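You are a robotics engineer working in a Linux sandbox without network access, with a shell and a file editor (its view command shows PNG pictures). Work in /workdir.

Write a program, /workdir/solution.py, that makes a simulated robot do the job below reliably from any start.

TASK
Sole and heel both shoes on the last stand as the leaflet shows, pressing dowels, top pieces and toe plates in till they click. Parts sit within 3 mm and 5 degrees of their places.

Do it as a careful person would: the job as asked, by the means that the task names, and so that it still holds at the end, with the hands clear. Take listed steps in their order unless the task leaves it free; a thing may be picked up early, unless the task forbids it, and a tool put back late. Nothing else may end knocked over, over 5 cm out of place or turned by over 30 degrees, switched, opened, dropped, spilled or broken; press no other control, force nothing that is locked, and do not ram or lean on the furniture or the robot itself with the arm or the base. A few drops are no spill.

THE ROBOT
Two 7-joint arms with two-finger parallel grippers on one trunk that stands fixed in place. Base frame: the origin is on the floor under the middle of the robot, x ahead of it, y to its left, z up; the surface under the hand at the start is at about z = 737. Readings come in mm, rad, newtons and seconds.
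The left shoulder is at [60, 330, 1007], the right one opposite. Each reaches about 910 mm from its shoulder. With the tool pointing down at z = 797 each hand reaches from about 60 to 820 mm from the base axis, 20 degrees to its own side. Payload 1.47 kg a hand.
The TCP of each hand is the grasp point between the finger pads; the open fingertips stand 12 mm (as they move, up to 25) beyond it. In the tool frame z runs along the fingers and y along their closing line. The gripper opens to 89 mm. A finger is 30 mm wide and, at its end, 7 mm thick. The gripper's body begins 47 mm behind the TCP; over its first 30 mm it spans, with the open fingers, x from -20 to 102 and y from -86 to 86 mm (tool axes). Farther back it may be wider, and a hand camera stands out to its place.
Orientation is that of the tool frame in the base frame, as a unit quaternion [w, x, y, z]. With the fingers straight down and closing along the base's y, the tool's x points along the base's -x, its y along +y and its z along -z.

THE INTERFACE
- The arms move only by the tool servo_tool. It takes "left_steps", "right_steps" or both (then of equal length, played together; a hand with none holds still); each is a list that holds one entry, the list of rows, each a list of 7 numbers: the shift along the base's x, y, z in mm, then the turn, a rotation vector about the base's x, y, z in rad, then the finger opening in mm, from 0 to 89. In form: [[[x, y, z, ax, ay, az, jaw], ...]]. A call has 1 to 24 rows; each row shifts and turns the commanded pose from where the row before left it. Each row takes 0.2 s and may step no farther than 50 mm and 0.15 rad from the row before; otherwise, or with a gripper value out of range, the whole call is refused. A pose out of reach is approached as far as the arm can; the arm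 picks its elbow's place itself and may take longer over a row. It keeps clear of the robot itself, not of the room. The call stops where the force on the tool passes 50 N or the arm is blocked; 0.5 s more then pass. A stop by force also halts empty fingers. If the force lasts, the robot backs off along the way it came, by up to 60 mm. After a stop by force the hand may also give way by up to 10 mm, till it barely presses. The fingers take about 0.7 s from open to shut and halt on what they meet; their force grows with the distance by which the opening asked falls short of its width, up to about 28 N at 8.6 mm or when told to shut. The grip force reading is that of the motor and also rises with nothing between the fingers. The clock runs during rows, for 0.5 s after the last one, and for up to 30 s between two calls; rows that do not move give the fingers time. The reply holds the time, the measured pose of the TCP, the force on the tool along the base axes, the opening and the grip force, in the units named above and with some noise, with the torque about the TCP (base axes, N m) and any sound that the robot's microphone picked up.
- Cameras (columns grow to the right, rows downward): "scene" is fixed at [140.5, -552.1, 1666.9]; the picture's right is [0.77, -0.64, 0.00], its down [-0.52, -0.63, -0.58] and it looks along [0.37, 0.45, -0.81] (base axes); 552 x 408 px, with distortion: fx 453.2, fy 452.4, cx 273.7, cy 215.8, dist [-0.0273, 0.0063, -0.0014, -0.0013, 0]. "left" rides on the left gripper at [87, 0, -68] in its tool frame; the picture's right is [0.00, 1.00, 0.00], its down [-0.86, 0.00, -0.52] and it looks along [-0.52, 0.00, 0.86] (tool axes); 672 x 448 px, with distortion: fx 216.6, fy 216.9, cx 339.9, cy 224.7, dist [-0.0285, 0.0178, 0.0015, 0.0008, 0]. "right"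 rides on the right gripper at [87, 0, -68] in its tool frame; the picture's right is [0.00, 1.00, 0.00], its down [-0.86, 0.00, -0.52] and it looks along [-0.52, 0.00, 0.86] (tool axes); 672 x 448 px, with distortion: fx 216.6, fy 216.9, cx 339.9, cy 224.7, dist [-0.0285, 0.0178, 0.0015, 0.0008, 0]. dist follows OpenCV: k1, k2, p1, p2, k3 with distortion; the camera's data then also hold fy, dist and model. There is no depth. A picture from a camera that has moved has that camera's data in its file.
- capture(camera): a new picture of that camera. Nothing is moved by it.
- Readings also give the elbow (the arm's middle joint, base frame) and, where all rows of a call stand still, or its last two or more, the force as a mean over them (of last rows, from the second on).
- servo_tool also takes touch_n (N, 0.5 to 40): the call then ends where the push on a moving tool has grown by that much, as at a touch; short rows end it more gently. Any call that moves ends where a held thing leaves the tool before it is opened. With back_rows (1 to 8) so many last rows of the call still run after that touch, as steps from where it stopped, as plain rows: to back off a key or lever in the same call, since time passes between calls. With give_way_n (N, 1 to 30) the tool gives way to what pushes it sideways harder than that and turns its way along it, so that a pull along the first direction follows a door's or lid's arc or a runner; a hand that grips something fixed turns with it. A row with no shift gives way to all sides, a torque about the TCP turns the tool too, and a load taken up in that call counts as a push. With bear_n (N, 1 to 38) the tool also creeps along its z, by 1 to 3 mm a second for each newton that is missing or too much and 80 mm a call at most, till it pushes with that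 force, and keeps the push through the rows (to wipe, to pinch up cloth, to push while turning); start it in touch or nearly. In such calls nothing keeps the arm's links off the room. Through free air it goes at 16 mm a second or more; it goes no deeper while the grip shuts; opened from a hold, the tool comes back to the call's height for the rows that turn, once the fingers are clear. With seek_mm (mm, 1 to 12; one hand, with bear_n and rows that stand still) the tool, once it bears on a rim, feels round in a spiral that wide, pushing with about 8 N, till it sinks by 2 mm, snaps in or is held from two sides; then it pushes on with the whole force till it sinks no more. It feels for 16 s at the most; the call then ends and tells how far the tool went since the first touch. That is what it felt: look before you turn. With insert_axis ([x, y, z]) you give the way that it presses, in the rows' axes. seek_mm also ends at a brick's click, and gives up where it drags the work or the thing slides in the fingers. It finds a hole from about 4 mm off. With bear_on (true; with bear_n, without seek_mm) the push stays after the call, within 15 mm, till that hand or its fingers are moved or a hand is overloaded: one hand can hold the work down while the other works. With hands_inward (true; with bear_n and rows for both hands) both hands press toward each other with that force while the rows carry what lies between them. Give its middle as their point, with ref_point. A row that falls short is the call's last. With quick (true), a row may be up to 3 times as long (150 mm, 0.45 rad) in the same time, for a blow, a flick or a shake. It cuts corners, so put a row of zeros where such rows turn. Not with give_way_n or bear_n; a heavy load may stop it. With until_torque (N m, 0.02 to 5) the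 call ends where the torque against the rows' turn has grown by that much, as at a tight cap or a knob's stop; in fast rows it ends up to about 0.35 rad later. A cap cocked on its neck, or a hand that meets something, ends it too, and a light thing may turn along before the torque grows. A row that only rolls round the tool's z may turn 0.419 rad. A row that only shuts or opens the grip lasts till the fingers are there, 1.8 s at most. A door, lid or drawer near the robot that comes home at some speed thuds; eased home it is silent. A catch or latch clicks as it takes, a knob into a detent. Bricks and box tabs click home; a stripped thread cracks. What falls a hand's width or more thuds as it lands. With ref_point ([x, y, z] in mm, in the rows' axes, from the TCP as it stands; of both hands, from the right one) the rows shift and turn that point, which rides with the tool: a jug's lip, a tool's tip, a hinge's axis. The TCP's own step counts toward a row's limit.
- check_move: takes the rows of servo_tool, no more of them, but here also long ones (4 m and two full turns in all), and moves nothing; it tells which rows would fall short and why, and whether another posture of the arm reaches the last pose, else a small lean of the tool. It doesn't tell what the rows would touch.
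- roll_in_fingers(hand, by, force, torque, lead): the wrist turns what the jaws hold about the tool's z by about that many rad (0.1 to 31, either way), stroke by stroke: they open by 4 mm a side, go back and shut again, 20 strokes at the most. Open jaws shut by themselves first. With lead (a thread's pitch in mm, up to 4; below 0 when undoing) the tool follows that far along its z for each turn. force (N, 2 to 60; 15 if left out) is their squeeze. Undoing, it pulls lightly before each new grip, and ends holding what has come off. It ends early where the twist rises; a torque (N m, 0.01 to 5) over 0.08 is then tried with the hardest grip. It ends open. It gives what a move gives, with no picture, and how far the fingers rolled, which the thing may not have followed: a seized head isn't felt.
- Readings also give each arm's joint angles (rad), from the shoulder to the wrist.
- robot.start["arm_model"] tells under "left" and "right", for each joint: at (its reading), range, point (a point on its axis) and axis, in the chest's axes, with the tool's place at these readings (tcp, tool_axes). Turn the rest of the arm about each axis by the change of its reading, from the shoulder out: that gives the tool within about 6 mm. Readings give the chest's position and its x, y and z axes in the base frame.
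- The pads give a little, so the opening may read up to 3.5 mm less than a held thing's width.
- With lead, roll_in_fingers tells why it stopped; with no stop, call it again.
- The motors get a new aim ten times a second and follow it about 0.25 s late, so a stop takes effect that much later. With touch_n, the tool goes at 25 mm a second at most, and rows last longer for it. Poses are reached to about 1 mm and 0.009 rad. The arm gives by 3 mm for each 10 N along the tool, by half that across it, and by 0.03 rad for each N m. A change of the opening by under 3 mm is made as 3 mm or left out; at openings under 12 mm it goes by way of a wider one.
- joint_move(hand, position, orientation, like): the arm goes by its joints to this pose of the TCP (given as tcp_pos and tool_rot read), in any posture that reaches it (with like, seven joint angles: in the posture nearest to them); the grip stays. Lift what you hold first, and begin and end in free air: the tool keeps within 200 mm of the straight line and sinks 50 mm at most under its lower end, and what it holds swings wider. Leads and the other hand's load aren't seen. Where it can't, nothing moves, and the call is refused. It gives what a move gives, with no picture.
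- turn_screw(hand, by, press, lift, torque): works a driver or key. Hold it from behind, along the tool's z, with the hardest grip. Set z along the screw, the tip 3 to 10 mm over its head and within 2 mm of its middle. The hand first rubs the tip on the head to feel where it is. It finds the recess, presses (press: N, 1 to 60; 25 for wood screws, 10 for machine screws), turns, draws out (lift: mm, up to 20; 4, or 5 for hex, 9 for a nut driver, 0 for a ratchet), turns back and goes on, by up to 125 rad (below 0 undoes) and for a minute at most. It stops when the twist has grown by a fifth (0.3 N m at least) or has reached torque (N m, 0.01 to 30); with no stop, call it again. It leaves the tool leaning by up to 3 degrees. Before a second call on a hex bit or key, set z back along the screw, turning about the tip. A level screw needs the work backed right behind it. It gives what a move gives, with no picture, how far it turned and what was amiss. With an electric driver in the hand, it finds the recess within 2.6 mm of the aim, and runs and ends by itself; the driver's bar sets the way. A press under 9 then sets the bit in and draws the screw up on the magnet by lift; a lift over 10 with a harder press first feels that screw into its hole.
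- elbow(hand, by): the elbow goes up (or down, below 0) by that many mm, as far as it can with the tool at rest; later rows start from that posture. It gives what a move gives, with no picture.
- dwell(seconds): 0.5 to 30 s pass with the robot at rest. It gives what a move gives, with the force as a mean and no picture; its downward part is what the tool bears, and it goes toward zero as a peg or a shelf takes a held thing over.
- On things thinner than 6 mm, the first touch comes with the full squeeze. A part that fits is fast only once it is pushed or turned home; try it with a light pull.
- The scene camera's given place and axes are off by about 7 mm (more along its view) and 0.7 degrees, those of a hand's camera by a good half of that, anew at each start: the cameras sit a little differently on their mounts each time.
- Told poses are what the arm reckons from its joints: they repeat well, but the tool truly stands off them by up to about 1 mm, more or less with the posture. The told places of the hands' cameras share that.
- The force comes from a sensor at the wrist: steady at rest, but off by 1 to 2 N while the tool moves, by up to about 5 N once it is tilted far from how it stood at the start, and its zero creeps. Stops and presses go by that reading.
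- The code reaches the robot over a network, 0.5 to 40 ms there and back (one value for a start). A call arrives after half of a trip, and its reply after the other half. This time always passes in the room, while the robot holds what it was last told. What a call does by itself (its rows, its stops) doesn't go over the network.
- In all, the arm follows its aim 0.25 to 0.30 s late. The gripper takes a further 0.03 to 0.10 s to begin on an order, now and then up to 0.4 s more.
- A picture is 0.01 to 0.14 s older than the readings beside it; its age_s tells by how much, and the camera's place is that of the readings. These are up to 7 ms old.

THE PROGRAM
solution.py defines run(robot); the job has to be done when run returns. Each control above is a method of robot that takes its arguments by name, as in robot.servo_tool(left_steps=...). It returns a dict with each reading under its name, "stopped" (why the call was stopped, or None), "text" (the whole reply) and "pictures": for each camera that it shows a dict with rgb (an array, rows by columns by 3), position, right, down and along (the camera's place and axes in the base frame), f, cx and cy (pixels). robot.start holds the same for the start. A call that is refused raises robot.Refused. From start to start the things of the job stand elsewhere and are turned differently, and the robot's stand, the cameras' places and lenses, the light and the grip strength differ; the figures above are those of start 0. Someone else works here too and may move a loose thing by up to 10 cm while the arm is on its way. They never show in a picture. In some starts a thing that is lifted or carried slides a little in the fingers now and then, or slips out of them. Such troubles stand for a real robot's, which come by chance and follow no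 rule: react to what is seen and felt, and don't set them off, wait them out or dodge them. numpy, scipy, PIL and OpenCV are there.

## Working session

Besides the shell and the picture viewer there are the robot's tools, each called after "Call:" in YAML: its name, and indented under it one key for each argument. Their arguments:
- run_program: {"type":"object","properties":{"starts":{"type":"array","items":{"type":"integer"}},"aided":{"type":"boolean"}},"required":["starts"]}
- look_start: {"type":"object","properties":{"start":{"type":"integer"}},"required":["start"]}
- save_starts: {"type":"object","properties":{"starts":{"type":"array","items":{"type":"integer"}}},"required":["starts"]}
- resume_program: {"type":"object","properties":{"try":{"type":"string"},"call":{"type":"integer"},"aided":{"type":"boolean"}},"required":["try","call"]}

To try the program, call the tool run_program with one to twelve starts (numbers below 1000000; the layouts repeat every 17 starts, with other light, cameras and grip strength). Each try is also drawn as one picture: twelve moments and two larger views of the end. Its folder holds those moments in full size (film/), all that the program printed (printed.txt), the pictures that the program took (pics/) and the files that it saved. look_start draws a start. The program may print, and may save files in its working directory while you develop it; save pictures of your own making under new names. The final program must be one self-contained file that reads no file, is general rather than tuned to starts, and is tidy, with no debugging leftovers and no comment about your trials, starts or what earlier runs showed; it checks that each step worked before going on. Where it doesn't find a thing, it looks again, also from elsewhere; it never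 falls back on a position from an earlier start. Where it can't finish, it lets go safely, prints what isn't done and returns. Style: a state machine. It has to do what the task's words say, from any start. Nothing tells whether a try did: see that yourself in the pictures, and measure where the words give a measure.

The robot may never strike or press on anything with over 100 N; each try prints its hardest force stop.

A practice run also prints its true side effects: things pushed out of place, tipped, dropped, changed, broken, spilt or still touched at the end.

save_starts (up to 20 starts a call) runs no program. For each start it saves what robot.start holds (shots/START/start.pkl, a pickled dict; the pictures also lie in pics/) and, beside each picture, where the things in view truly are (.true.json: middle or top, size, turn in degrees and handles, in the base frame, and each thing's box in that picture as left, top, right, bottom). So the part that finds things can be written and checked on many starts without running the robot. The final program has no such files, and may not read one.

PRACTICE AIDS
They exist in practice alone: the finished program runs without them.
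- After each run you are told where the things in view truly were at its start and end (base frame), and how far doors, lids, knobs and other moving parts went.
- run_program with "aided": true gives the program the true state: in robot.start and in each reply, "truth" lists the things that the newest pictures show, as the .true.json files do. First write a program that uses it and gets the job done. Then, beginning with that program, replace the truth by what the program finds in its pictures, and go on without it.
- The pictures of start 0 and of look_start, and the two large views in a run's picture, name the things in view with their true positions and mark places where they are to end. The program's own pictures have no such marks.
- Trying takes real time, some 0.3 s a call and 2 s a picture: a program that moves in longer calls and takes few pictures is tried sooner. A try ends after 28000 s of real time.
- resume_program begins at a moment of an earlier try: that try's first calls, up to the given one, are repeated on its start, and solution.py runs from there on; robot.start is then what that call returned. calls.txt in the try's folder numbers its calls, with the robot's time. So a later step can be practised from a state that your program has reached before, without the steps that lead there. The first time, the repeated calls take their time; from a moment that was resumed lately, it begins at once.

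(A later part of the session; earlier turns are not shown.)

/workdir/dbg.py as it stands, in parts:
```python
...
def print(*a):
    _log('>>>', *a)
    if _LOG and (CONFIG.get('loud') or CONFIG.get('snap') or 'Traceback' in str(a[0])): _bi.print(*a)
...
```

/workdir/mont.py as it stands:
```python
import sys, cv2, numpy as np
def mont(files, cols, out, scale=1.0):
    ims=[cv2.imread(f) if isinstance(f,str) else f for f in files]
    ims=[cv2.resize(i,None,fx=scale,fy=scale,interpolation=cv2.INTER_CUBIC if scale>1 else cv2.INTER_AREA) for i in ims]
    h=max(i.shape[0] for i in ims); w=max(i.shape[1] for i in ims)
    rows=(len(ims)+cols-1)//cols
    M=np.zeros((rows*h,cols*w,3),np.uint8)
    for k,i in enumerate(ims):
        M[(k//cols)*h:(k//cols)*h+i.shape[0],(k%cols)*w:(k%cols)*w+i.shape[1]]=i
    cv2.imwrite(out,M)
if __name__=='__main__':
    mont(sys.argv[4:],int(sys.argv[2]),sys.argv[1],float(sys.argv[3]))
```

View /workdir/v/e122.png

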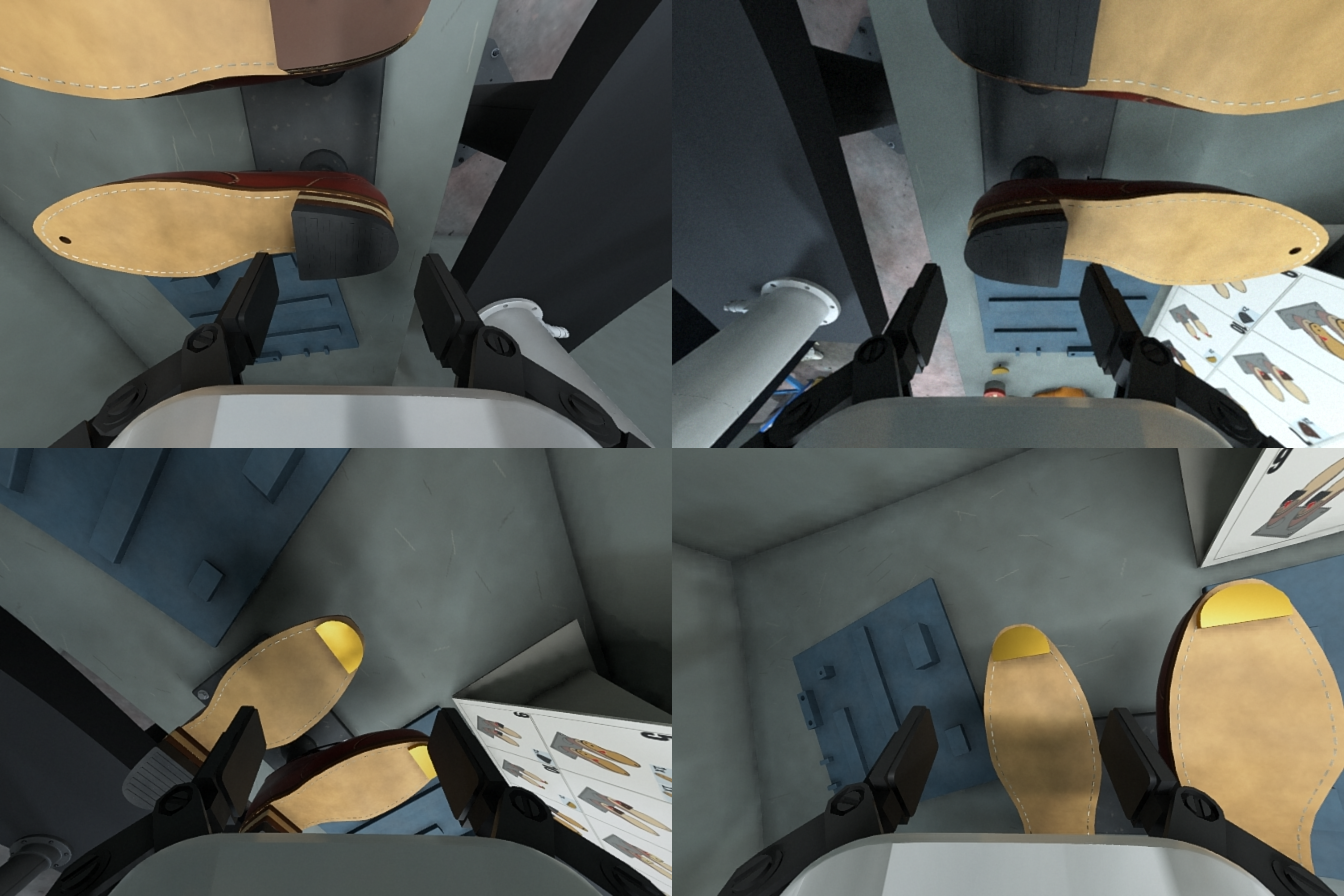

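View /workdir/v/e070.png

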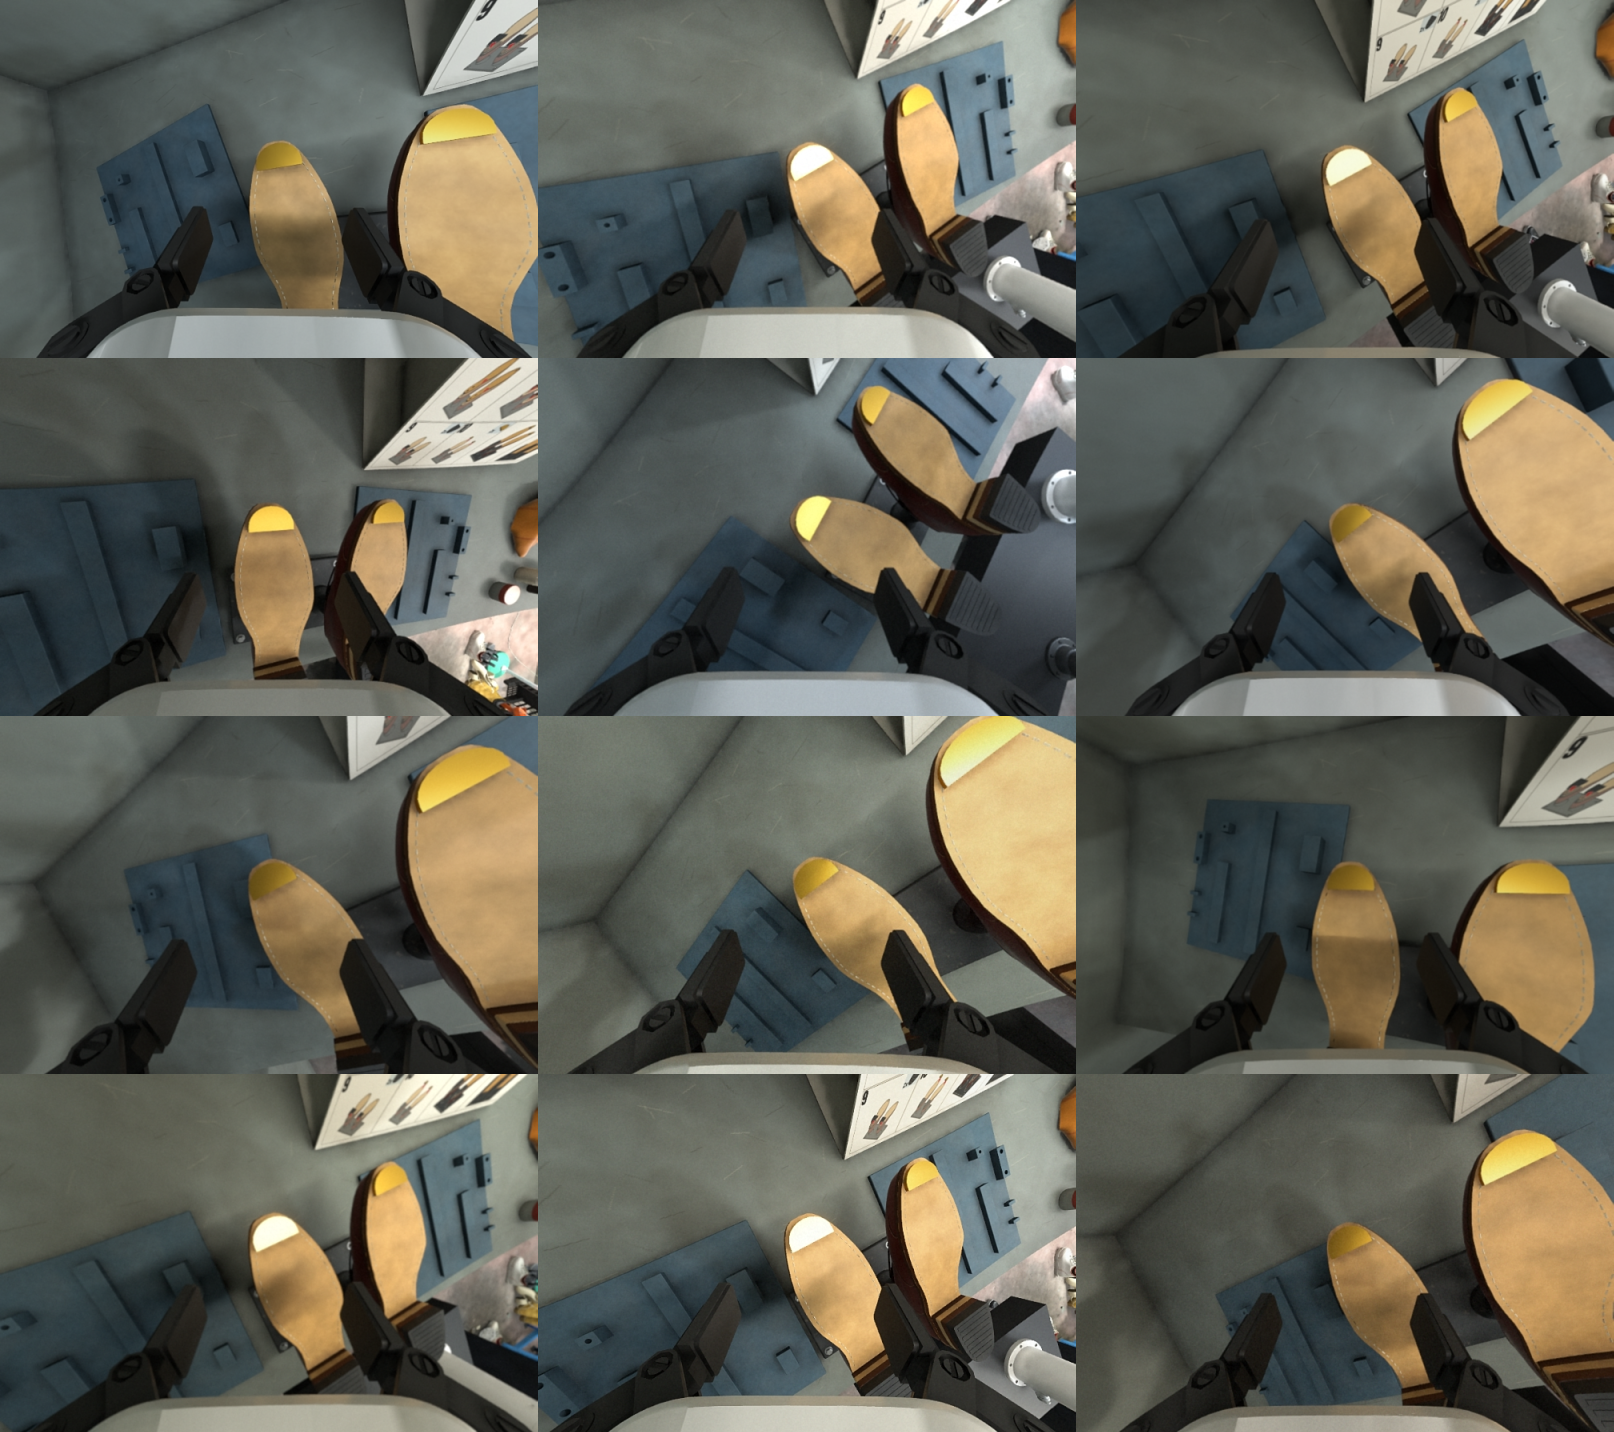

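```bash
cd /workdir && sed -n '1760,2312p' solution.py
```

```text
    def loose(self, shape):
        return [part for part in self.bench.loose if part.shape is shape]

    def missing(self):
        """The shapes of which fewer are known than needed."""
        needed = [step.shape for step in self.steps]
        return [shape for shape in dict.fromkeys(needed) if len(self.loose(shape)) < needed.count(shape)]

    def holding(self):
        """Whether the part is in the fingers; in a makeshift grip it may have turned to a narrower side."""
        if self.held is None:
            return False
        grip = self.hold.grip
        return max(grip.width - 5.5 if grip.at else 0, 2.5) < self.arm.opening < grip.width + 3.5

    def times_failed(self, hold):
        """How often this hold has failed in this step; another by the same grip counts as half."""
        return sum(1 if (other.arm, other.manner[:2]) == (hold.arm, hold.manner[:2]) else 0.5
                   for other in self.failures if other and other.grip[:3] == hold.grip[:3])

    def travel(self, goal, jaw=None, step=32.0):
        """Take the hand to a pose by a free way, and open it where there is room; failing that, take it back."""
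        arm, carrying = self.arm, self.held is not None
        load = apply(self.held, self.part.shape.cloud[::3]) if carrying else None
        obstacles = self.bench.obstacles(self.part if carrying else None)
        start, jaw = arm.tool, arm.jaw if jaw is None else jaw
        if jaw < arm.jaw or clearance(arm, start, jaw, obstacles) > 5:
            arm.jaw = jaw
        for _ in range(3):
            arm.aim = arm.tool
            poses, tight = route(arm, goal, obstacles, load)
            stopped = arm.move(poses, step, rest=1, **({"touch_n": 10} if tight or self.wary else {}))
            pushed, barred = norm(arm.reading("contact_force")) > 8, stopped not in (None, FELL_SHORT)
            self.wary = bool(stopped) or pushed
            if pushed or barred and carrying == self.holding():
                arm.back_off()
                raise Setback("the hand has met something")
            if step > 30:
                arm.raise_elbow()
            if barred:
                raise Setback(stopped)
            if arm.miss(goal) < 8:
                return arm.ease_jaw(jaw) if arm.jaw != jaw else None
        arm.move(route(arm, start, obstacles, load)[0], touch_n=6)
        arm.move([arm.within_reach(shifted(arm.tool, max((arm.rest - arm.tool)[2, 3], 0) * UP))], touch_n=6)
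        if clearance(arm, arm.tool, arm.jaw, obstacles, load) > 70:
            arm.unwind()
        raise Setback("the arm does not get there")

    def use(self, arm):
        """Bring the other arm to rest, and this one into an easy posture if it has wound itself up."""
        if self.arm not in (None, arm):
            self.travel(self.arm.rest)
        self.arm = arm
        if abs(arm.joints[[0, 2, 4]]).max() > 110:
            self.travel(arm.rest)
            arm.unwind()

    def look(self):
        return self.arm.look(self.bench.fixtures())

    def scan(self, point, distance, direction=UP):
        """Two views of a point from either side of a direction, or none where the arm can't."""
        arm = self.arm
        aside = unit(np.cross(UP, point - arm.shoulder + 1e4 * direction))
        tools = [viewpoint(arm, point, point + distance * unit(direction + way * aside),
                           self.bench.obstacles()) for way in (-0.25, 0.25)]
        if any(tool is None for tool in tools):
            return []
        views = []
        for tool in sorted(tools, key=lambda t: norm(t[:3, 3] - arm.tool[:3, 3])):
            self.travel(tool, WIDE_OPEN)
            views.append(self.look())
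        return views

    def next_lookout(self):
        """The point and the eye of the next look for the step's part: leads first, then a round."""
        bench, shape = self.bench, self.step.shape
        known = [part for part in bench.loose + bench.fitted if part.shape is shape]
        leads = ((lead.point, lead.point + lead.distance * open_side(lead.point, bench.fixtures()))
                 for lead in bench.leads if lead.shape is shape
                 and all(norm(lead.point - part.centre) > 25 for part in known))
        rounds = (apply(bench.stand, [point, point + distance * unit(np.r_[lean, 1.0])])
                  for distance in (230, 300) for point, lean in SEARCH_ROUND)
        for point, eye in itertools.chain(leads, rounds):
            if all(norm(eye - other) > 45 for other in self.visited):
                return point, eye
        return None

    def errands(self, part):
        """What may be done with a part, the shortest detour first: its cost, its kind and the ways."""
        shape, entry, arms, obstacles = part.shape, self.entry, self.arms.values(), self.bench.obstacles(part)
        takes = takes_by(shape.grips, arms, part)
        if not self.pegged and shape.apart(part.pose, self.shoe @ self.step.place) < 3.5:
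            raised = ways_to_hold(takes, Part(shape, entry), obstacles, [entry])
            yield 0, "press", (hold._replace(part=part) for hold in raised)
        yield 0, "insert", ways_to_hold(takes, part, obstacles, [entry])
        if shape is not DOWEL:
            rolled = takes_by(shape.grips, arms, part, (-7, -4, 4, 7))
            yield 40, "insert", ways_to_hold(rolled, part, obstacles, [entry])
        if shape not in SOLES.values():
            ball, heel = self.shoe @ frame(160, 0, RISE + 5 * self.soled), self.shoe @ frame(16, 0, 32)
            stops = stopovers(arms, part, obstacles, entry, [ball, heel] if shape is TOE_PLATE else [ball])
            if shape is not TOE_PLATE or tilt_of(part.pose) > 110:
                takes += takes_by(END_GRIPS.get(shape, []), arms, part)
            yield 120, "set down", ways_to_hold(takes, part, obstacles, stops)
            if shape is TOE_PLATE:
                askew = [entry @ frame(yaw=yaw) for yaw in range(45, 360, 45)]
                yield 180, "insert", ways_to_hold(takes, part, obstacles, askew)
            makeshifts = list(makeshift_takes(arms, part, obstacles))
            yield 180, "set down", ways_to_hold(makeshifts, part, obstacles, stops)
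            rest = min((0, 49, -53, 180) if shape is TOE_PLATE else shape.rests,
                       key=lambda pitch: tilt_of(part.pose @ frame(pitch=-pitch)))
            yaws = range(90, 271, 45) if (shape, rest) == (TOE_PLATE, 180) else range(0, 360, 45)
            stops = [shifted(shape.lying(ball, yaw, rest), 8 * UP) for yaw in yaws]
            yield 280, "set down", ways_to_hold(takes + makeshifts, part, obstacles,
                                                [stop for stop in stops if shape.apart(stop, part.pose) > shape.radius])
        yield 280, "slide", ways_to_slide(arms, part, self.bench, entry)
        for rank, other in enumerate(self.bench.neighbours(part)):
            takes, spots = takes_by(other.shape.grips, arms, other), self.bench.free_spots(other, part)
            yield 330 + 50 * rank, "set down", ways_to_hold(takes, other, self.bench.obstacles(other), spots)

    def seen_shoe(self, view, pose):
        """The shoe's pose as a view shows it, in which the part is at the given pose."""
        side, soled = self.step.side, self.soled
        view.hide([apply(pose, self.part.shape.cloud)])
        mark, offset = (SOLES[side], frame(z=5)) if soled else (SHOES[side], frame())
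        slack = [1, 1, 0.6, 0.2, 0.2, 1 if soled else 0.3]
        seen = surest(fit(mark, [view], self.shoe @ offset @ frame(yaw=yaw), slack, 3)
                      for yaw in ((0, -1.5, 1.5) if soled else (0,)))
        return seen.pose @ inverse(offset) if seen.quality > 0.75 and seen.seen > 0.2 else self.shoe

    def lose_part(self):
        """Forget where the part is, and look for it first where it may have fallen."""
        bench, part = self.bench, self.part
        if self.held is not None:
            part.pose, self.held = self.arm.tool @ self.held, None
        high, low = np.r_[part.centre[:2], bench.stand[2, 3] + 15], np.r_[part.centre[:2], bench.level + 12]
        leads = [Lead(part.shape, low, 200), Lead(part.shape, low, 290)]
        if part.centre[2] > high[2] - 30 and bench.fixtures().distance(high[None]) < 60:
            leads.insert(0, Lead(part.shape, high, 170))
        bench.loose.remove(part)
        bench.leads, self.visited = leads + bench.leads, []

    def let_go(self):
        self.part.pose, self.held = self.arm.tool @ self.held, None
        self.arm.ease_jaw(self.hold.opening)
        self.arm.draw_back(self.hold.grip.bite + 16)

    def lay_down(self, pose):
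        """Bring the part over a pose, lower it till it touches, and let it go."""
        arm, goal = self.arm, pose @ inverse(self.held)
        self.travel(arm.within_reach(shifted(goal, 30 * UP)))
        arm.settle(shifted(goal, 20 * UP), touch_n=4)
        arm.move([shifted(goal, -11 * UP)], step=1.5, touch_n=4)
        self.let_go()

    def shove(self, tool, way):
        """Set the shut fingers down at a pose, and push along a level way."""
        arm = self.arm
        arm.ease_jaw(0)
        if arm.move([tool], step=2, touch_n=3):
            arm.draw_back(1)
        arm.move([shifted(arm.aim, way)], step=3, touch_n=10)
        arm.draw_back(20)

    # -- states

    def find_stand(self):
        """Find the shoes in the hand cameras' pictures; where they don't show, look from elsewhere."""
        sightings = []
        for arm in self.arms.values():
            if self.failures:
                shift = [220 + 25 * len(self.failures), 130 * MIRROR[arm.side], 80]
                arm.move(arm.sweep(arm.tool, shifted(DOWN, arm.shoulder + shift)), rest=1)
            view = arm.look()
            plane = frame(550, 0, arm.shoulder[2] - 140)
            sightings += [fit(STAND, [view], guess, [20, 20, 15, 0.7, 0.7, 8], 14)
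                          for guess in sheet_guesses(STAND, view, plane, 330, np.arange(0, 360, 6), 2)]
        best = surest(sightings)
        if best is None or best.quality < 0.65:
            raise Setback("the shoes are not in sight")
        self.bench = Bench(frame(*best.pose[:3, 3], yaw_of(best.pose)))
        for arm in self.arms.values():
            arm.room = self.bench.fixtures()
        self.arm = self.arms["right"]
        return self.calibrate

    def calibrate(self):
        """Look at the shoes from four sides and touch one, to learn how the camera truly sits."""
        arm = next(arm for arm in self.arms.values() if arm.stand is None)
        self.use(arm)
        stand, sightings = self.bench.stand, []
        bearing = np.degrees(np.arctan2(*(stand[:3, 3] - arm.shoulder)[1::-1]))
        for x, y, twist, pitch in ((20, 80, 100, 0), (160, 60, 0, -25), (90, 0, -100, -20), (20, -10, 0, 0)):
            point = apply(shoe_on(stand, arm.side), (x, MIRROR[arm.side] * y, 0))
            tool = frame(yaw=bearing + MIRROR[arm.side] * twist, pitch=pitch) @ DOWN
            self.travel(arm.within_reach(shifted(tool, point - apply(tool, (10, 0, 125)))), WIDE_OPEN)
            view = arm.look()
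            seen = fit(STAND, [view], stand, [15, 15, 15, 1, 1, 3], 16)
            seen = fit(STAND, [view], seen.pose, [15, 15, 15, 1, 1, 3], 5)
            if seen.quality > 0.7:
                sightings.append((view, find_edges(view, STAND, seen.pose, 2)))
        if len(sightings) < 3:
            raise Setback("the shoes are not seen well enough")
        arm.fix, stand = calibrate(sightings, arm.fix, stand, None)
        self.bench.stand = stand
        touch = frame(*apply(shoe_on(stand, arm.side), (15, 0, tip_reach(0))), bearing) @ DOWN
        self.travel(shifted(touch, 9 * UP), 0.0)
        touched = arm.move([shifted(touch, -8 * UP)], step=1.2, touch_n=3)
        felt = arm.tool[2, 3] - tip_reach(0)
        arm.draw_back(40)
        if not touched:
            raise Setback("the shoe is not felt where it is seen")
        arm.fix, arm.stand = calibrate(sightings, arm.fix, stand, felt)
        self.bench.stand = min((other.stand for other in self.arms.values() if other.stand is not None),
                               key=lambda pose: pose[2, 3])
        self.unsurveyed.append(arm.side)
        return self.find

    def survey(self):
        """Find the leaflet, the mat and the parts on one side of the bench."""
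        side = self.unsurveyed[-1]
        self.use(self.arms[side])
        views = self.scan(self.bench.beside(side)[:3, 3] + RAIL_HEIGHT * UP, 310)
        if views:
            self.bench.note_side(side, views)
        self.unsurveyed, self.visited = self.unsurveyed[:-1], []
        return self.find

    def find(self):
        if self.link.pops:
            return self.press_again
        if not self.steps:
            return self.finish
        if self.unsurveyed:
            return self.survey
        if any(arm.stand is None for arm in self.arms.values()):
            return self.calibrate
        if self.step.shape in self.missing() and self.next_lookout():
            return self.search
        return self.plan if self.loose(self.step.shape) else self.give_up

    def search(self):
        point, eye = self.next_lookout()
        self.visited.append(eye)
        self.use(min(self.arms.values(), key=lambda arm: norm(eye - arm.shoulder)))
        views = self.scan(point, norm(eye - point), unit(eye - point))
        if views:
            self.unsurveyed = [side for side in list(self.bench.mats) if self.bench.note_mat(side, views)]
            if self.unsurveyed:
                raise Setback("a mat has been moved")
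            self.bench.note_parts(self.missing(), views, point, 200, strayed=True)
        return self.find

    def plan(self):
        """Choose a part, from off the shoes or else from this shoe's side, where to bring it and how to hold it."""
        side, shape, bench = self.step.side, self.step.shape, self.bench
        parts = sorted(self.loose(shape), key=lambda part: MIRROR[side] * part.centre @ bench.stand[:3, 1])
        own = len(parts) - sum(step.shape is shape and step.side != side for step in self.steps)
        parts = [part for part in parts if part.centre[2] > bench.level + 80] or parts[:max(own, 1)]
        best, self.hold = np.inf, None
        for part in parts:
            for detour, errand, holds in self.errands(part):
                for hold in holds if detour < best else []:
                    cost = detour + hold.cost + 40 * self.times_failed(hold)
                    if cost < best:
                        best, self.hold, self.errand = cost, hold, errand
                if best < detour + 110:
                    break
        if self.hold is None:
            for part in parts:
                bench.loose.remove(part)
                bench.leads.insert(0, Lead(shape, part.centre, 150))
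            raise Setback(f"there is no way to take the {shape.name}")
        self.part.pose = self.hold.pick
        self.place = self.step.place @ inverse(self.entry) @ self.hold.put
        self.use(self.hold.arm)
        return self.approach

    def approach(self):
        """Look at the part from beside its grip and from just over it."""
        arm, hold, part = self.arm, self.hold, self.part
        obstacles, beside = self.bench.obstacles(part), lookout(hold, self.bench.obstacles())
        if beside is None:
            views = self.scan(part.centre, 170, open_side(part.centre, obstacles)) or [self.look()]
        else:
            self.travel(beside, hold.opening)
            views = [arm.look(obstacles)]
        seen = fit(part.shape, views, part.pose, [5, 5, 2, 1, 1, 8], 5)
        if seen.quality > 0.6:
            part.pose = shifted(seen.pose, max((hold.pick - seen.pose)[2, 3], 0) * UP)
            planned, real = (room_to_grip(arm, pose @ hold.tool, hold.grip, hold.opening, obstacles)
                             for pose in (hold.pick, part.pose))
            if real < min(planned - 1.5, -2):
                self.hold = None
                raise Setback(f"the {part.shape.name} has less room than it seemed to")
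            self.travel(standoff(hold, seen.pose, obstacles), hold.opening, step=14)
            closer = fit_resting(part.shape, views + [arm.look(obstacles)], seen.pose, 3)
            seen = seen if seen.quality > 0.8 and 0.55 < closer.quality < seen.quality - 0.17 else closer
        if seen.quality <= 0.6:
            self.lose_part()
            raise Setback(f"the {part.shape.name} is not where it was")
        part.pose = seen.pose
        if angle_between(seen.pose[:3, 2], hold.pick[:3, 2]) > 20:
            self.hold = None
            raise Setback(f"the {part.shape.name} does not lie as it seemed to")
        self.hold, self.target, self.presses = hold._replace(pick=seen.pose), self.shoe @ self.place, 0
        return {"slide": self.slide, "press": self.inspect}.get(self.errand, self.grasp)

    def grasp(self):
        arm, hold = self.arm, self.hold
        if arm.settle(hold.pick @ hold.tool, touch_n=5) and arm.miss(hold.pick @ hold.tool) > 0.6 * hold.grip.bite:
            arm.draw_back(10)
            raise Setback("the fingers do not get round the part")
        self.held = inverse(arm.tool) @ hold.pick
        self.held[1, 3] = inverse(hold.tool)[1, 3]
        arm.ease_jaw(max(hold.grip.width - 12, 0))
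        if not hold.grip.at:              # the tips go deeper as they follow a part that turns between them
            arm.move([arm.aim @ frame(z=tip_reach(max(arm.opening, 18)) - tip_reach(18))], step=2)
            arm.ease_jaw(0)
        if self.holding():
            arm.move(way_to_lift(arm, self.part, self.bench), step=8)
        if not self.holding():
            raise Setback("the grip has missed")
        return self.carry

    def slide(self):
        """Push the part along the bench with shut fingers; its mat may be dragged along."""
        hold, part = self.hold, self.part
        way = (part.shape.centre(hold.put) - part.centre) * [1, 1, 0]
        self.shove(hold.pick @ hold.tool, way)
        part.pose = shifted(part.pose, way)
        self.unsurveyed = [side for side, mat in self.bench.mats.items()
                           if norm(mat[:3, 3] - part.centre) < 220 + part.shape.radius]
        return self.start_afresh

    def carry(self):
        if self.errand != "insert":
            return self.set_down
        over = shifted(self.shoe @ self.place, (self.step.entry + 16) * self.normal)
        self.travel(self.arm.within_reach(over @ inverse(self.held)))
        return self.align

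    def set_down(self):
        self.lay_down(self.hold.put)
        return self.start_afresh

    def start_afresh(self):
        if self.part.shape is self.step.shape:
            self.lose_part()
        self.hold = None
        return self.recover

    def align(self):
        """See how the part sits in the fingers and where its place is, in one picture."""
        arm, shape = self.arm, self.part.shape
        view = self.look()
        if not self.holding():
            raise Setback(f"the {shape.name} has left the fingers")
        if shape is not DOWEL:
            squash = min(arm.opening / self.hold.grip.width, 1) if shape is TOP_PIECE else 1
            seen = fit_held(shape, view, arm.tool, self.held, self.hold.grip.bite, squash)
            if seen.quality < 0.5:
                raise Setback(f"the {shape.name} sits badly in the fingers")
            self.held = seen.pose
        self.target = self.seen_shoe(view, arm.tool @ self.held) @ self.place
        return self.insert

    def insert(self):
        """Lower the part into its place; feel round for the hole where it stays on the rim."""
        arm, step, normal = self.arm, self.step, self.normal
        goal = self.target @ inverse(self.held)

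        def short():
            return (arm.tool - goal)[:3, 3] @ normal

        def stuck():
            return self.pegged and short() > 3 and self.holding()

        self.link.clicks = 0
        taps = TAPS @ np.array([np.cross(UP, goal[:3, 1]), goal[:3, 1]])
        for goal in [shifted(goal, tap) for tap in taps] if self.sideways else [goal]:
            arm.settle(shifted(goal, (step.entry + 2.5) * normal), touch_n=6)
            arm.move([shifted(goal, (step.entry - 5) * normal)], step=1, touch_n=4)
            if short() < step.entry - 2:
                break
        inward = -arm.outward(goal) * (step.shape is DOWEL)       # a tight fit makes the arm give outward
        for _ in range(2):
            if stuck():
                arm.move([shifted(goal, (short() - 3) * normal + 0.8 * inward),
                          shifted(goal, -3 * normal + 2 * inward)], step=2, touch_n=8)
        if stuck() and short() < step.entry - 2 and step.shape is TOE_PLATE:
            goal = self.shoe @ self.place @ inverse(self.held)    # the pin draws the sole's toe along
            arm.move([shifted(goal, (short() + 1) * normal), shifted(goal, -3 * normal)], step=1, touch_n=8)
        if stuck() and short() < step.entry - 2:
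            arm.bear(11)
            arm.bear(1)
        if stuck() and (short() > step.entry - 6 or step.shape is DOWEL):    # a jammed dowel would spring out
            reach = 5 if short() > step.entry - 2 else 2
            arm.move([], rest=3, bear_n=10, seek_mm=reach, insert_axis=(-normal).tolist())
            arm.bear(1)
        if not self.holding() or short() > (0.75 * step.entry if self.pegged else step.entry + 4):
            arm.draw_back(step.entry + 10)
            raise Setback(f"the {step.shape.name} does not go in")
        return self.release

    def release(self):
        part = self.part
        self.let_go()
        if part.shape is not DOWEL:
            return self.inspect
        if self.sideways:
            part.pose = self.target
            holds = ways_to_hold(takes_by(DOWEL.grips[:1], [self.arm], part), part, self.bench.fixtures(), [part.pose])
            self.hold = min(holds, key=lambda hold: hold.cost, default=self.hold)
            self.target = DOWEL.twin_near(self.target, self.hold.put)
        return self.press

    def inspect(self):
        """See where the part has come to lie; one that lies far off is taken up again."""
        part, shape = self.part, self.part.shape
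        if shape is TOE_PLATE:
            views = self.scan(part.centre, 150) or [self.look()]
            seen = surest(fit(shape, views, self.target @ frame(z=1, yaw=yaw), [2, 2, 2, 0.3, 0.3, 10], 4)
                          for yaw in (0, -15, 15))
        elif self.pegged:
            views = [self.look()]
            seen = fit(shape, views, self.target, [3, 3, 2, 0.3, 0.3, 4], 5)
        else:
            views = [self.look()]
            seen = surest(fit(shape, views, self.target @ frame(*shift), [3, 3, 1, 3, 3, 4], 5)
                          for shift in ((0, 0, 0), (4, 0, 2), (-4, 0, 2), (0, 4, 2), (0, -4, 2)))
        self.target = shape.twin_near(self.seen_shoe(views[-1], seen.pose) @ self.step.place, seen.pose)
        if seen.quality < (0.78 - 0.04 * len(self.failures) if shape is TOE_PLATE else 0.5) and not self.link.clicks:
            self.lose_part()
            raise Setback(f"the {shape.name} is not in its place")
        part.pose = seen.pose
        askew = abs(yaw_of(inverse(self.target) @ seen.pose))
        if shape is TOE_PLATE and askew > 2.0 + 0.3 * len(self.failures):
            self.hold = None
            raise Setback(f"the {shape.name} sits askew")
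        off = norm((part.centre - shape.centre(self.target))[:2])
        return self.nudge if off > 2.5 - 0.7 * self.presses and not self.pegged else self.press

    def nudge(self):
        """Push a part that rides on the rim of its pocket in, by its raised edge."""
        arm, shape = self.arm, self.part.shape
        off = (self.part.centre - shape.centre(self.target)) * [1, 1, 0]
        way, raised = -unit(off), Part(shape, self.target @ frame(z=self.step.entry))
        holds = ways_to_hold(pushes([arm], raised, way), raised, self.bench.fixtures(), [raised.pose])
        for hold in sorted(holds, key=lambda hold: hold.cost + 0.3 * arm.miss(hold.pick @ hold.tool))[:1]:
            behind = shifted(hold.pick @ hold.tool, off - 2 * way)
            self.travel(arm.within_reach(shifted(behind, 15 * UP)), 0.0)
            self.shove(behind, 7.5 * way - off)
        return self.press

    def press(self):
        """Press the part home with the fingertips, and feel how high it stands."""
        arm, part, hold, clicks = self.arm, self.part, self.hold, self.step.clicks
        spread = 0.0 if clicks else max(hold.grip.width - 18, 0)
        on_top = hold.grip._replace(width=spread, bite=0.1)
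        home = self.target @ tool_on(part.shape, on_top, hold.manner._replace(roll=0))

        def height():
            return (arm.tool - home)[:3, 3] @ self.normal

        if height() < 8:
            arm.draw_back(14 - height())
        arm.jaw = spread
        if arm.miss(home) > 35 or norm(turn_vector(home @ inverse(arm.tool))) > 15:
            self.travel(arm.within_reach(shifted(home, 18 * UP)))
        arm.move([shifted(home, 14 * UP)], rest=4)
        arm.aim = blend(arm.aim, arm.tool, 0.8)
        arm.move([shifted(home, -6 * UP)], step=2, touch_n=4)
        felt = height()
        absent, cocked = felt < -2, part.shape is DOWEL and felt > 8.5
        if clicks and not (absent or cocked):
            arm.push_till_click()
        seated = self.link.clicks and height() < 2.2 if clicks else not absent and felt < 1.2 + 0.15 * self.presses
        if not (clicks or seated or absent):
            arm.rub(self.target @ inverse(part.pose) @ arm.tool, 3 + 3 * self.presses)
        arm.draw_back(14)
        if seated:
            self.pressed += [(arm, home)] if clicks and part.shape is not DOWEL else []
            return self.next_step
        self.presses += 1
        if absent:
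            self.lose_part()
        if absent or cocked or self.presses > (2 if clicks else 3):
            raise Setback(f"the {part.shape.name} does not go home")
        arm.jaw = hold.opening
        arm.move([arm.within_reach(shifted(home, 22 * UP))], rest=3)
        return self.press if part.shape is DOWEL else self.inspect

    def next_step(self):
        self.part.pose = self.shoe @ self.step.place
        self.bench.loose.remove(self.part)
        self.bench.fitted.append(self.part)
        self.steps.pop(0)
        self.hold, self.failures, self.visited = None, [], []
        return self.find

    def press_again(self):
        """Something has been heard to pop out: press once more on each outer part that had clicked."""
        for arm, home in self.pressed:
            self.use(arm)
            self.travel(arm.within_reach(shifted(home, 18 * UP)), 0.0)
            self.link.clicks = 0
            arm.move([shifted(home, 14 * UP), shifted(home, -6 * UP)], step=2, touch_n=4)
            arm.push_till_click()
            arm.draw_back(14)
        self.link.pops = 0
        return self.find

    def recover(self):
        """Go on from where a setback has left things."""
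        self.failures.append(self.hold)
        if len(self.failures) > MOST_SETBACKS:
            return self.give_up
        if self.holding():
            if sum(other is self.hold for other in self.failures) > 1:
                self.hold, self.errand = self.hold._replace(put=self.hold.pick), "set down"
            return self.carry
        if self.held is not None:
            self.let_go()
            self.lose_part()
        self.hold = None
        return self.find if self.bench else self.find_stand

    def give_up(self):
        undone = [f"{step.shape.name} ({step.side} shoe)" for step in self.steps]
        print("Not done:", ", ".join(undone + ["a part that has popped out"] * bool(self.link.pops)))
        if self.holding():
            with contextlib.suppress(Setback):
                self.lay_down(self.hold.pick)
        if self.holding():
            with contextlib.suppress(Setback):
                self.arm.aim = self.arm.tool
                self.arm.move([shifted(self.arm.tool, -200 * UP)], step=4, touch_n=4)
                self.let_go()
        return self.finish

    def finish(self):
        with contextlib.suppress(Setback):
            if self.arm:
                self.travel(self.arm.rest)
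        return None


def run(robot):
    job = Job(robot)
    job.run(job.find_stand)
```

```bash
cd /workdir && for s in 122 125; do ls runs/070_start$s/pics | grep png | sort -n | tr '\n' ' ' | sed 's/.png//g; s/_left/l/g; s/_right/r/g'; echo; done; cat runs/070_start122/pics/525_left.json; ls runs/070_start122/pics | grep -v png | head -3
```

```text
000l 000r 000_scene 001l 002r 010l 012l 015l 017l 027l 030l 044r 047r 049r 052r 058r 061r 064r 066r 074r 080r 099l 101l 108l 116l 124l 126l 133l 140l 150r 152r 160r 170r 177r 180r 190r 211r 213r 222r 255l 257l 265l 283l 286l 292l 312l 314l 321l 327l 341r 343r 350r 356r 363r 365r 371r 378r 385l 387l 394l 404l 409l 412l 419l 428l 438r 440r 445r 451r 456r 459r 467r 476r 482l 484l 491l 501l 509l 511l 518l 525l 533r 535r 541r 550r 558r 560r 562r 565r 568r 570r 583r 585r 589l 591l 597l 608l 610l 618l 620l 630l 637l 639l 
000l 000r 000_scene 001l 002r 014l 017l 021l 023l 030l 032l 046r 049r 051r 054r 060r 063r 066r 068r 071r 073r 084r 090r 109l 111l 119l 124l 132l 134l 140l 145l 152r 155r 160r 170r 177r 179r 186r 210r 212r 217r 244l 246l 251l 273l 276l 284l 304l 306l 312l 321l 328r 330r 338r 348r 354r 356r 361r 371r 379l 381l 386l 392l 398l 400l 406l 416l 427r 429r 435r 441r 447r 449r 454r 460r 468l 470l 475l 483l 488l 490l 500l 505l 516r 518r 526r 531r 543l 545l 553l 555l 558l 576l 578l 580l 582l 590l 598l 600l 610l 612l 618l 631l 633l 
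{"position": [419.5, -10.4, 1009.4], "right": [-0.9929, -0.119, -0.0039], "down": [-0.1036, 0.8481, 0.5196], "along": [-0.0585, 0.5163, -0.8544], "f": 216.6, "cx": 339.9, "cy": 224.7, "fy": 216.9, "dist": [-0.0285, 0.0178, 0.0015, 0.0008, 0], "model": "radial", "age_s": 0.051}000_left.json
000_right.json
000_scene.json
```

```bash
cd /workdir && cat > pick_in.py <<'E'
import os,sys
run=sys.argv[1]
out=[]
for d in sorted(x for x in os.listdir('runs') if x.startswith(run)):
    ps=sorted((int(f.split('_')[0]),f) for f in os.listdir(f'runs/{d}/pics') if f.endswith('png'))
    c=[(a,f) for (a,f),(b,_) in zip(ps,ps[1:]) if b-a>=17 and 200<a<380 and 'left' in f]
    out.append(f'runs/{d}/pics/{c[min(1,len(c)-1)][1]}')
print(' '.join(out))
E
fs=$(python3 pick_in.py 070); echo $fs | sed 's/runs.070_start//g'; python3 mont.py v/i070.png 3 0.8 $fs; p=runs/070_start125/pics; python3 mont.py v/m125.png 3 0.7 $p/543_left.png $p/545_left.png $p/553_left.png $p/555_left.png $p/558_left.png $p/576_left.png $p/578_left.png $p/580_left.png $p/582_left.png
```

```text
Traceback (most recent call last):
  File "/workdir/pick_in.py", line 7, in <module>
    out.append(f'runs/{d}/pics/{c[min(1,len(c)-1)][1]}')
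                                ~^^^^^^^^^^^^^^^^^
IndexError: list index out of range
Traceback (most recent call last):
  File "/workdir/mont.py", line 12, in <module>
    mont(sys.argv[4:],int(sys.argv[2]),sys.argv[1],float(sys.argv[3]))
    ~~~~^^^^^^^^^^^^^^^^^^^^^^^^^^^^^^^^^^^^^^^^^^^^^^^^^^^^^^^^^^^^^^
  File "/workdir/mont.py", line 5, in mont
    h=max(i.shape[0] for i in ims); w=max(i.shape[1] for i in ims)
ValueError: max() iterable argument is empty
```

View /workdir/v/i070.png

```text
The path /workdir/v/i070.png does not exist. Please provide a valid path.
```

```bash
cd /workdir && cat > pick_in.py <<'E'
import os,sys
run=sys.argv[1]
out=[]
for d in sorted(x for x in os.listdir('runs') if x.startswith(run)):
    ps=sorted((int(f.split('_')[0]),f) for f in os.listdir(f'runs/{d}/pics') if f.endswith('png') and 'scene' not in f and int(f.split('_')[0])>3)
    # blocks by hand: calib l, calib r, shank l, shank r + cork r ... list them
    blocks=[]
    for a,f in ps:
        s=f.split('_')[1][0]
        if blocks and blocks[-1][0]==s: blocks[-1][1].append(a)
        else: blocks.append((s,[a]))
    print(d,[(s,b) for s,b in blocks if 150<b[-1]<400])
E
python3 pick_in.py 070 | tr -d " '"
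```

```text
070_start122[(r,[150,152,160,170,177,180,190,211,213,222]),(l,[255,257,265,283,286,292,312,314,321,327]),(r,[341,343,350,356,363,365,371,378])]
070_start123[(r,[154,156,167,174,181,184,193,215,217,225]),(l,[250,252,259,281,283,292,311,313,319,325]),(r,[339,341,346,352,358,360,365,375])]
070_start124[(l,[98,101,110,113,115,118,124,129,136,139,141,146,148,172,174,177,179,198,200]),(r,[211,213]),(l,[234,236]),(r,[245,247]),(l,[265,268,270,272,281,288]),(r,[304,306,311,319,326,328,337,355,357,367])]
070_start125[(r,[152,155,160,170,177,179,186,210,212,217]),(l,[244,246,251,273,276,284,304,306,312,321]),(r,[328,330,338,348,354,356,361,371])]
070_start126[(l,[131,133,140,145,152,154,161,168]),(r,[178,180,186,193,200,202,207,229,231,238]),(l,[263,265,274,278,280,282,292,312,314,320,346,348,354,362,369])]
070_start127[(l,[110,113,121,128,135,137,144,154]),(r,[161,163,170,175,182,184,192,215,217,225]),(l,[258,260,266,287,289,298,321,323,333,339]),(r,[347,349,354,364,370,372,378,384])]
070_start128[(r,[163,165,171,180,187,189,192,194,203,224,226,232]),(l,[268,270,277,296,299,306,329,331,339,346]),(r,[359,361,371,380,386,388,393,399])]
070_start129[(r,[152,154,163,170,177,179,187,207,209,217]),(l,[248,250,260,279,281,291,310,312,320,326]),(r,[334,336,345,354,359,361,369,377])]
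070_start130[(r,[134,137,145,150,157,160,165,186,188,194]),(l,[218,220,227,247,249,258,279,281,288,294]),(r,[305,307,312,321,327,329,339,349]),(l,[356,358,364,370,377,379,385,392])]
070_start131[(l,[97,99,111,121,124,126,135,142,149,151,158,164]),(r,[179,181,188,193,200,202,208,231,233,242]),(l,[265,267,274,293,295,305,325,327,333,340]),(r,[351,353,362,373,379,381,386,396])]
070_start132[(r,[141,144,152,157,164,166,170,172,182,207,209,217]),(l,[244,246,255,277,280,285,304,306,312,323]),(r,[336,338,345,352,358,360,367,375])]
070_start133[(r,[158,160,170,177,184,186,196,219,221,230]),(l,[263,265,275,297,299,305,326,328,336,342]),(r,[353,355,360,366,372,374,383,389])]
```

```bash
cd /workdir && ls runs/070_start124/pics | grep png | sort -n | awk -F_ '$1>367 && $1<470' | tr '\n' ' '; n124=$(ls runs/070_start124/pics | grep left.png | sort -n | awk -F_ '$1>367' | sed -n 6p | cut -d_ -f1); fs=""; for x in 122:292 123:292 124:$n124 125:284 126:320 127:298 128:306 129:291 130:258 131:305 132:285 133:305; do fs="$fs runs/070_start${x%:*}/pics/${x#*:}_left.png"; done; python3 mont.py v/i070.png 3 0.8 $fs
```

```text
392_left.png 394_left.png 400_left.png 421_left.png 423_left.png 428_left.png 448_left.png 450_left.png 457_left.png 466_left.png 
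```

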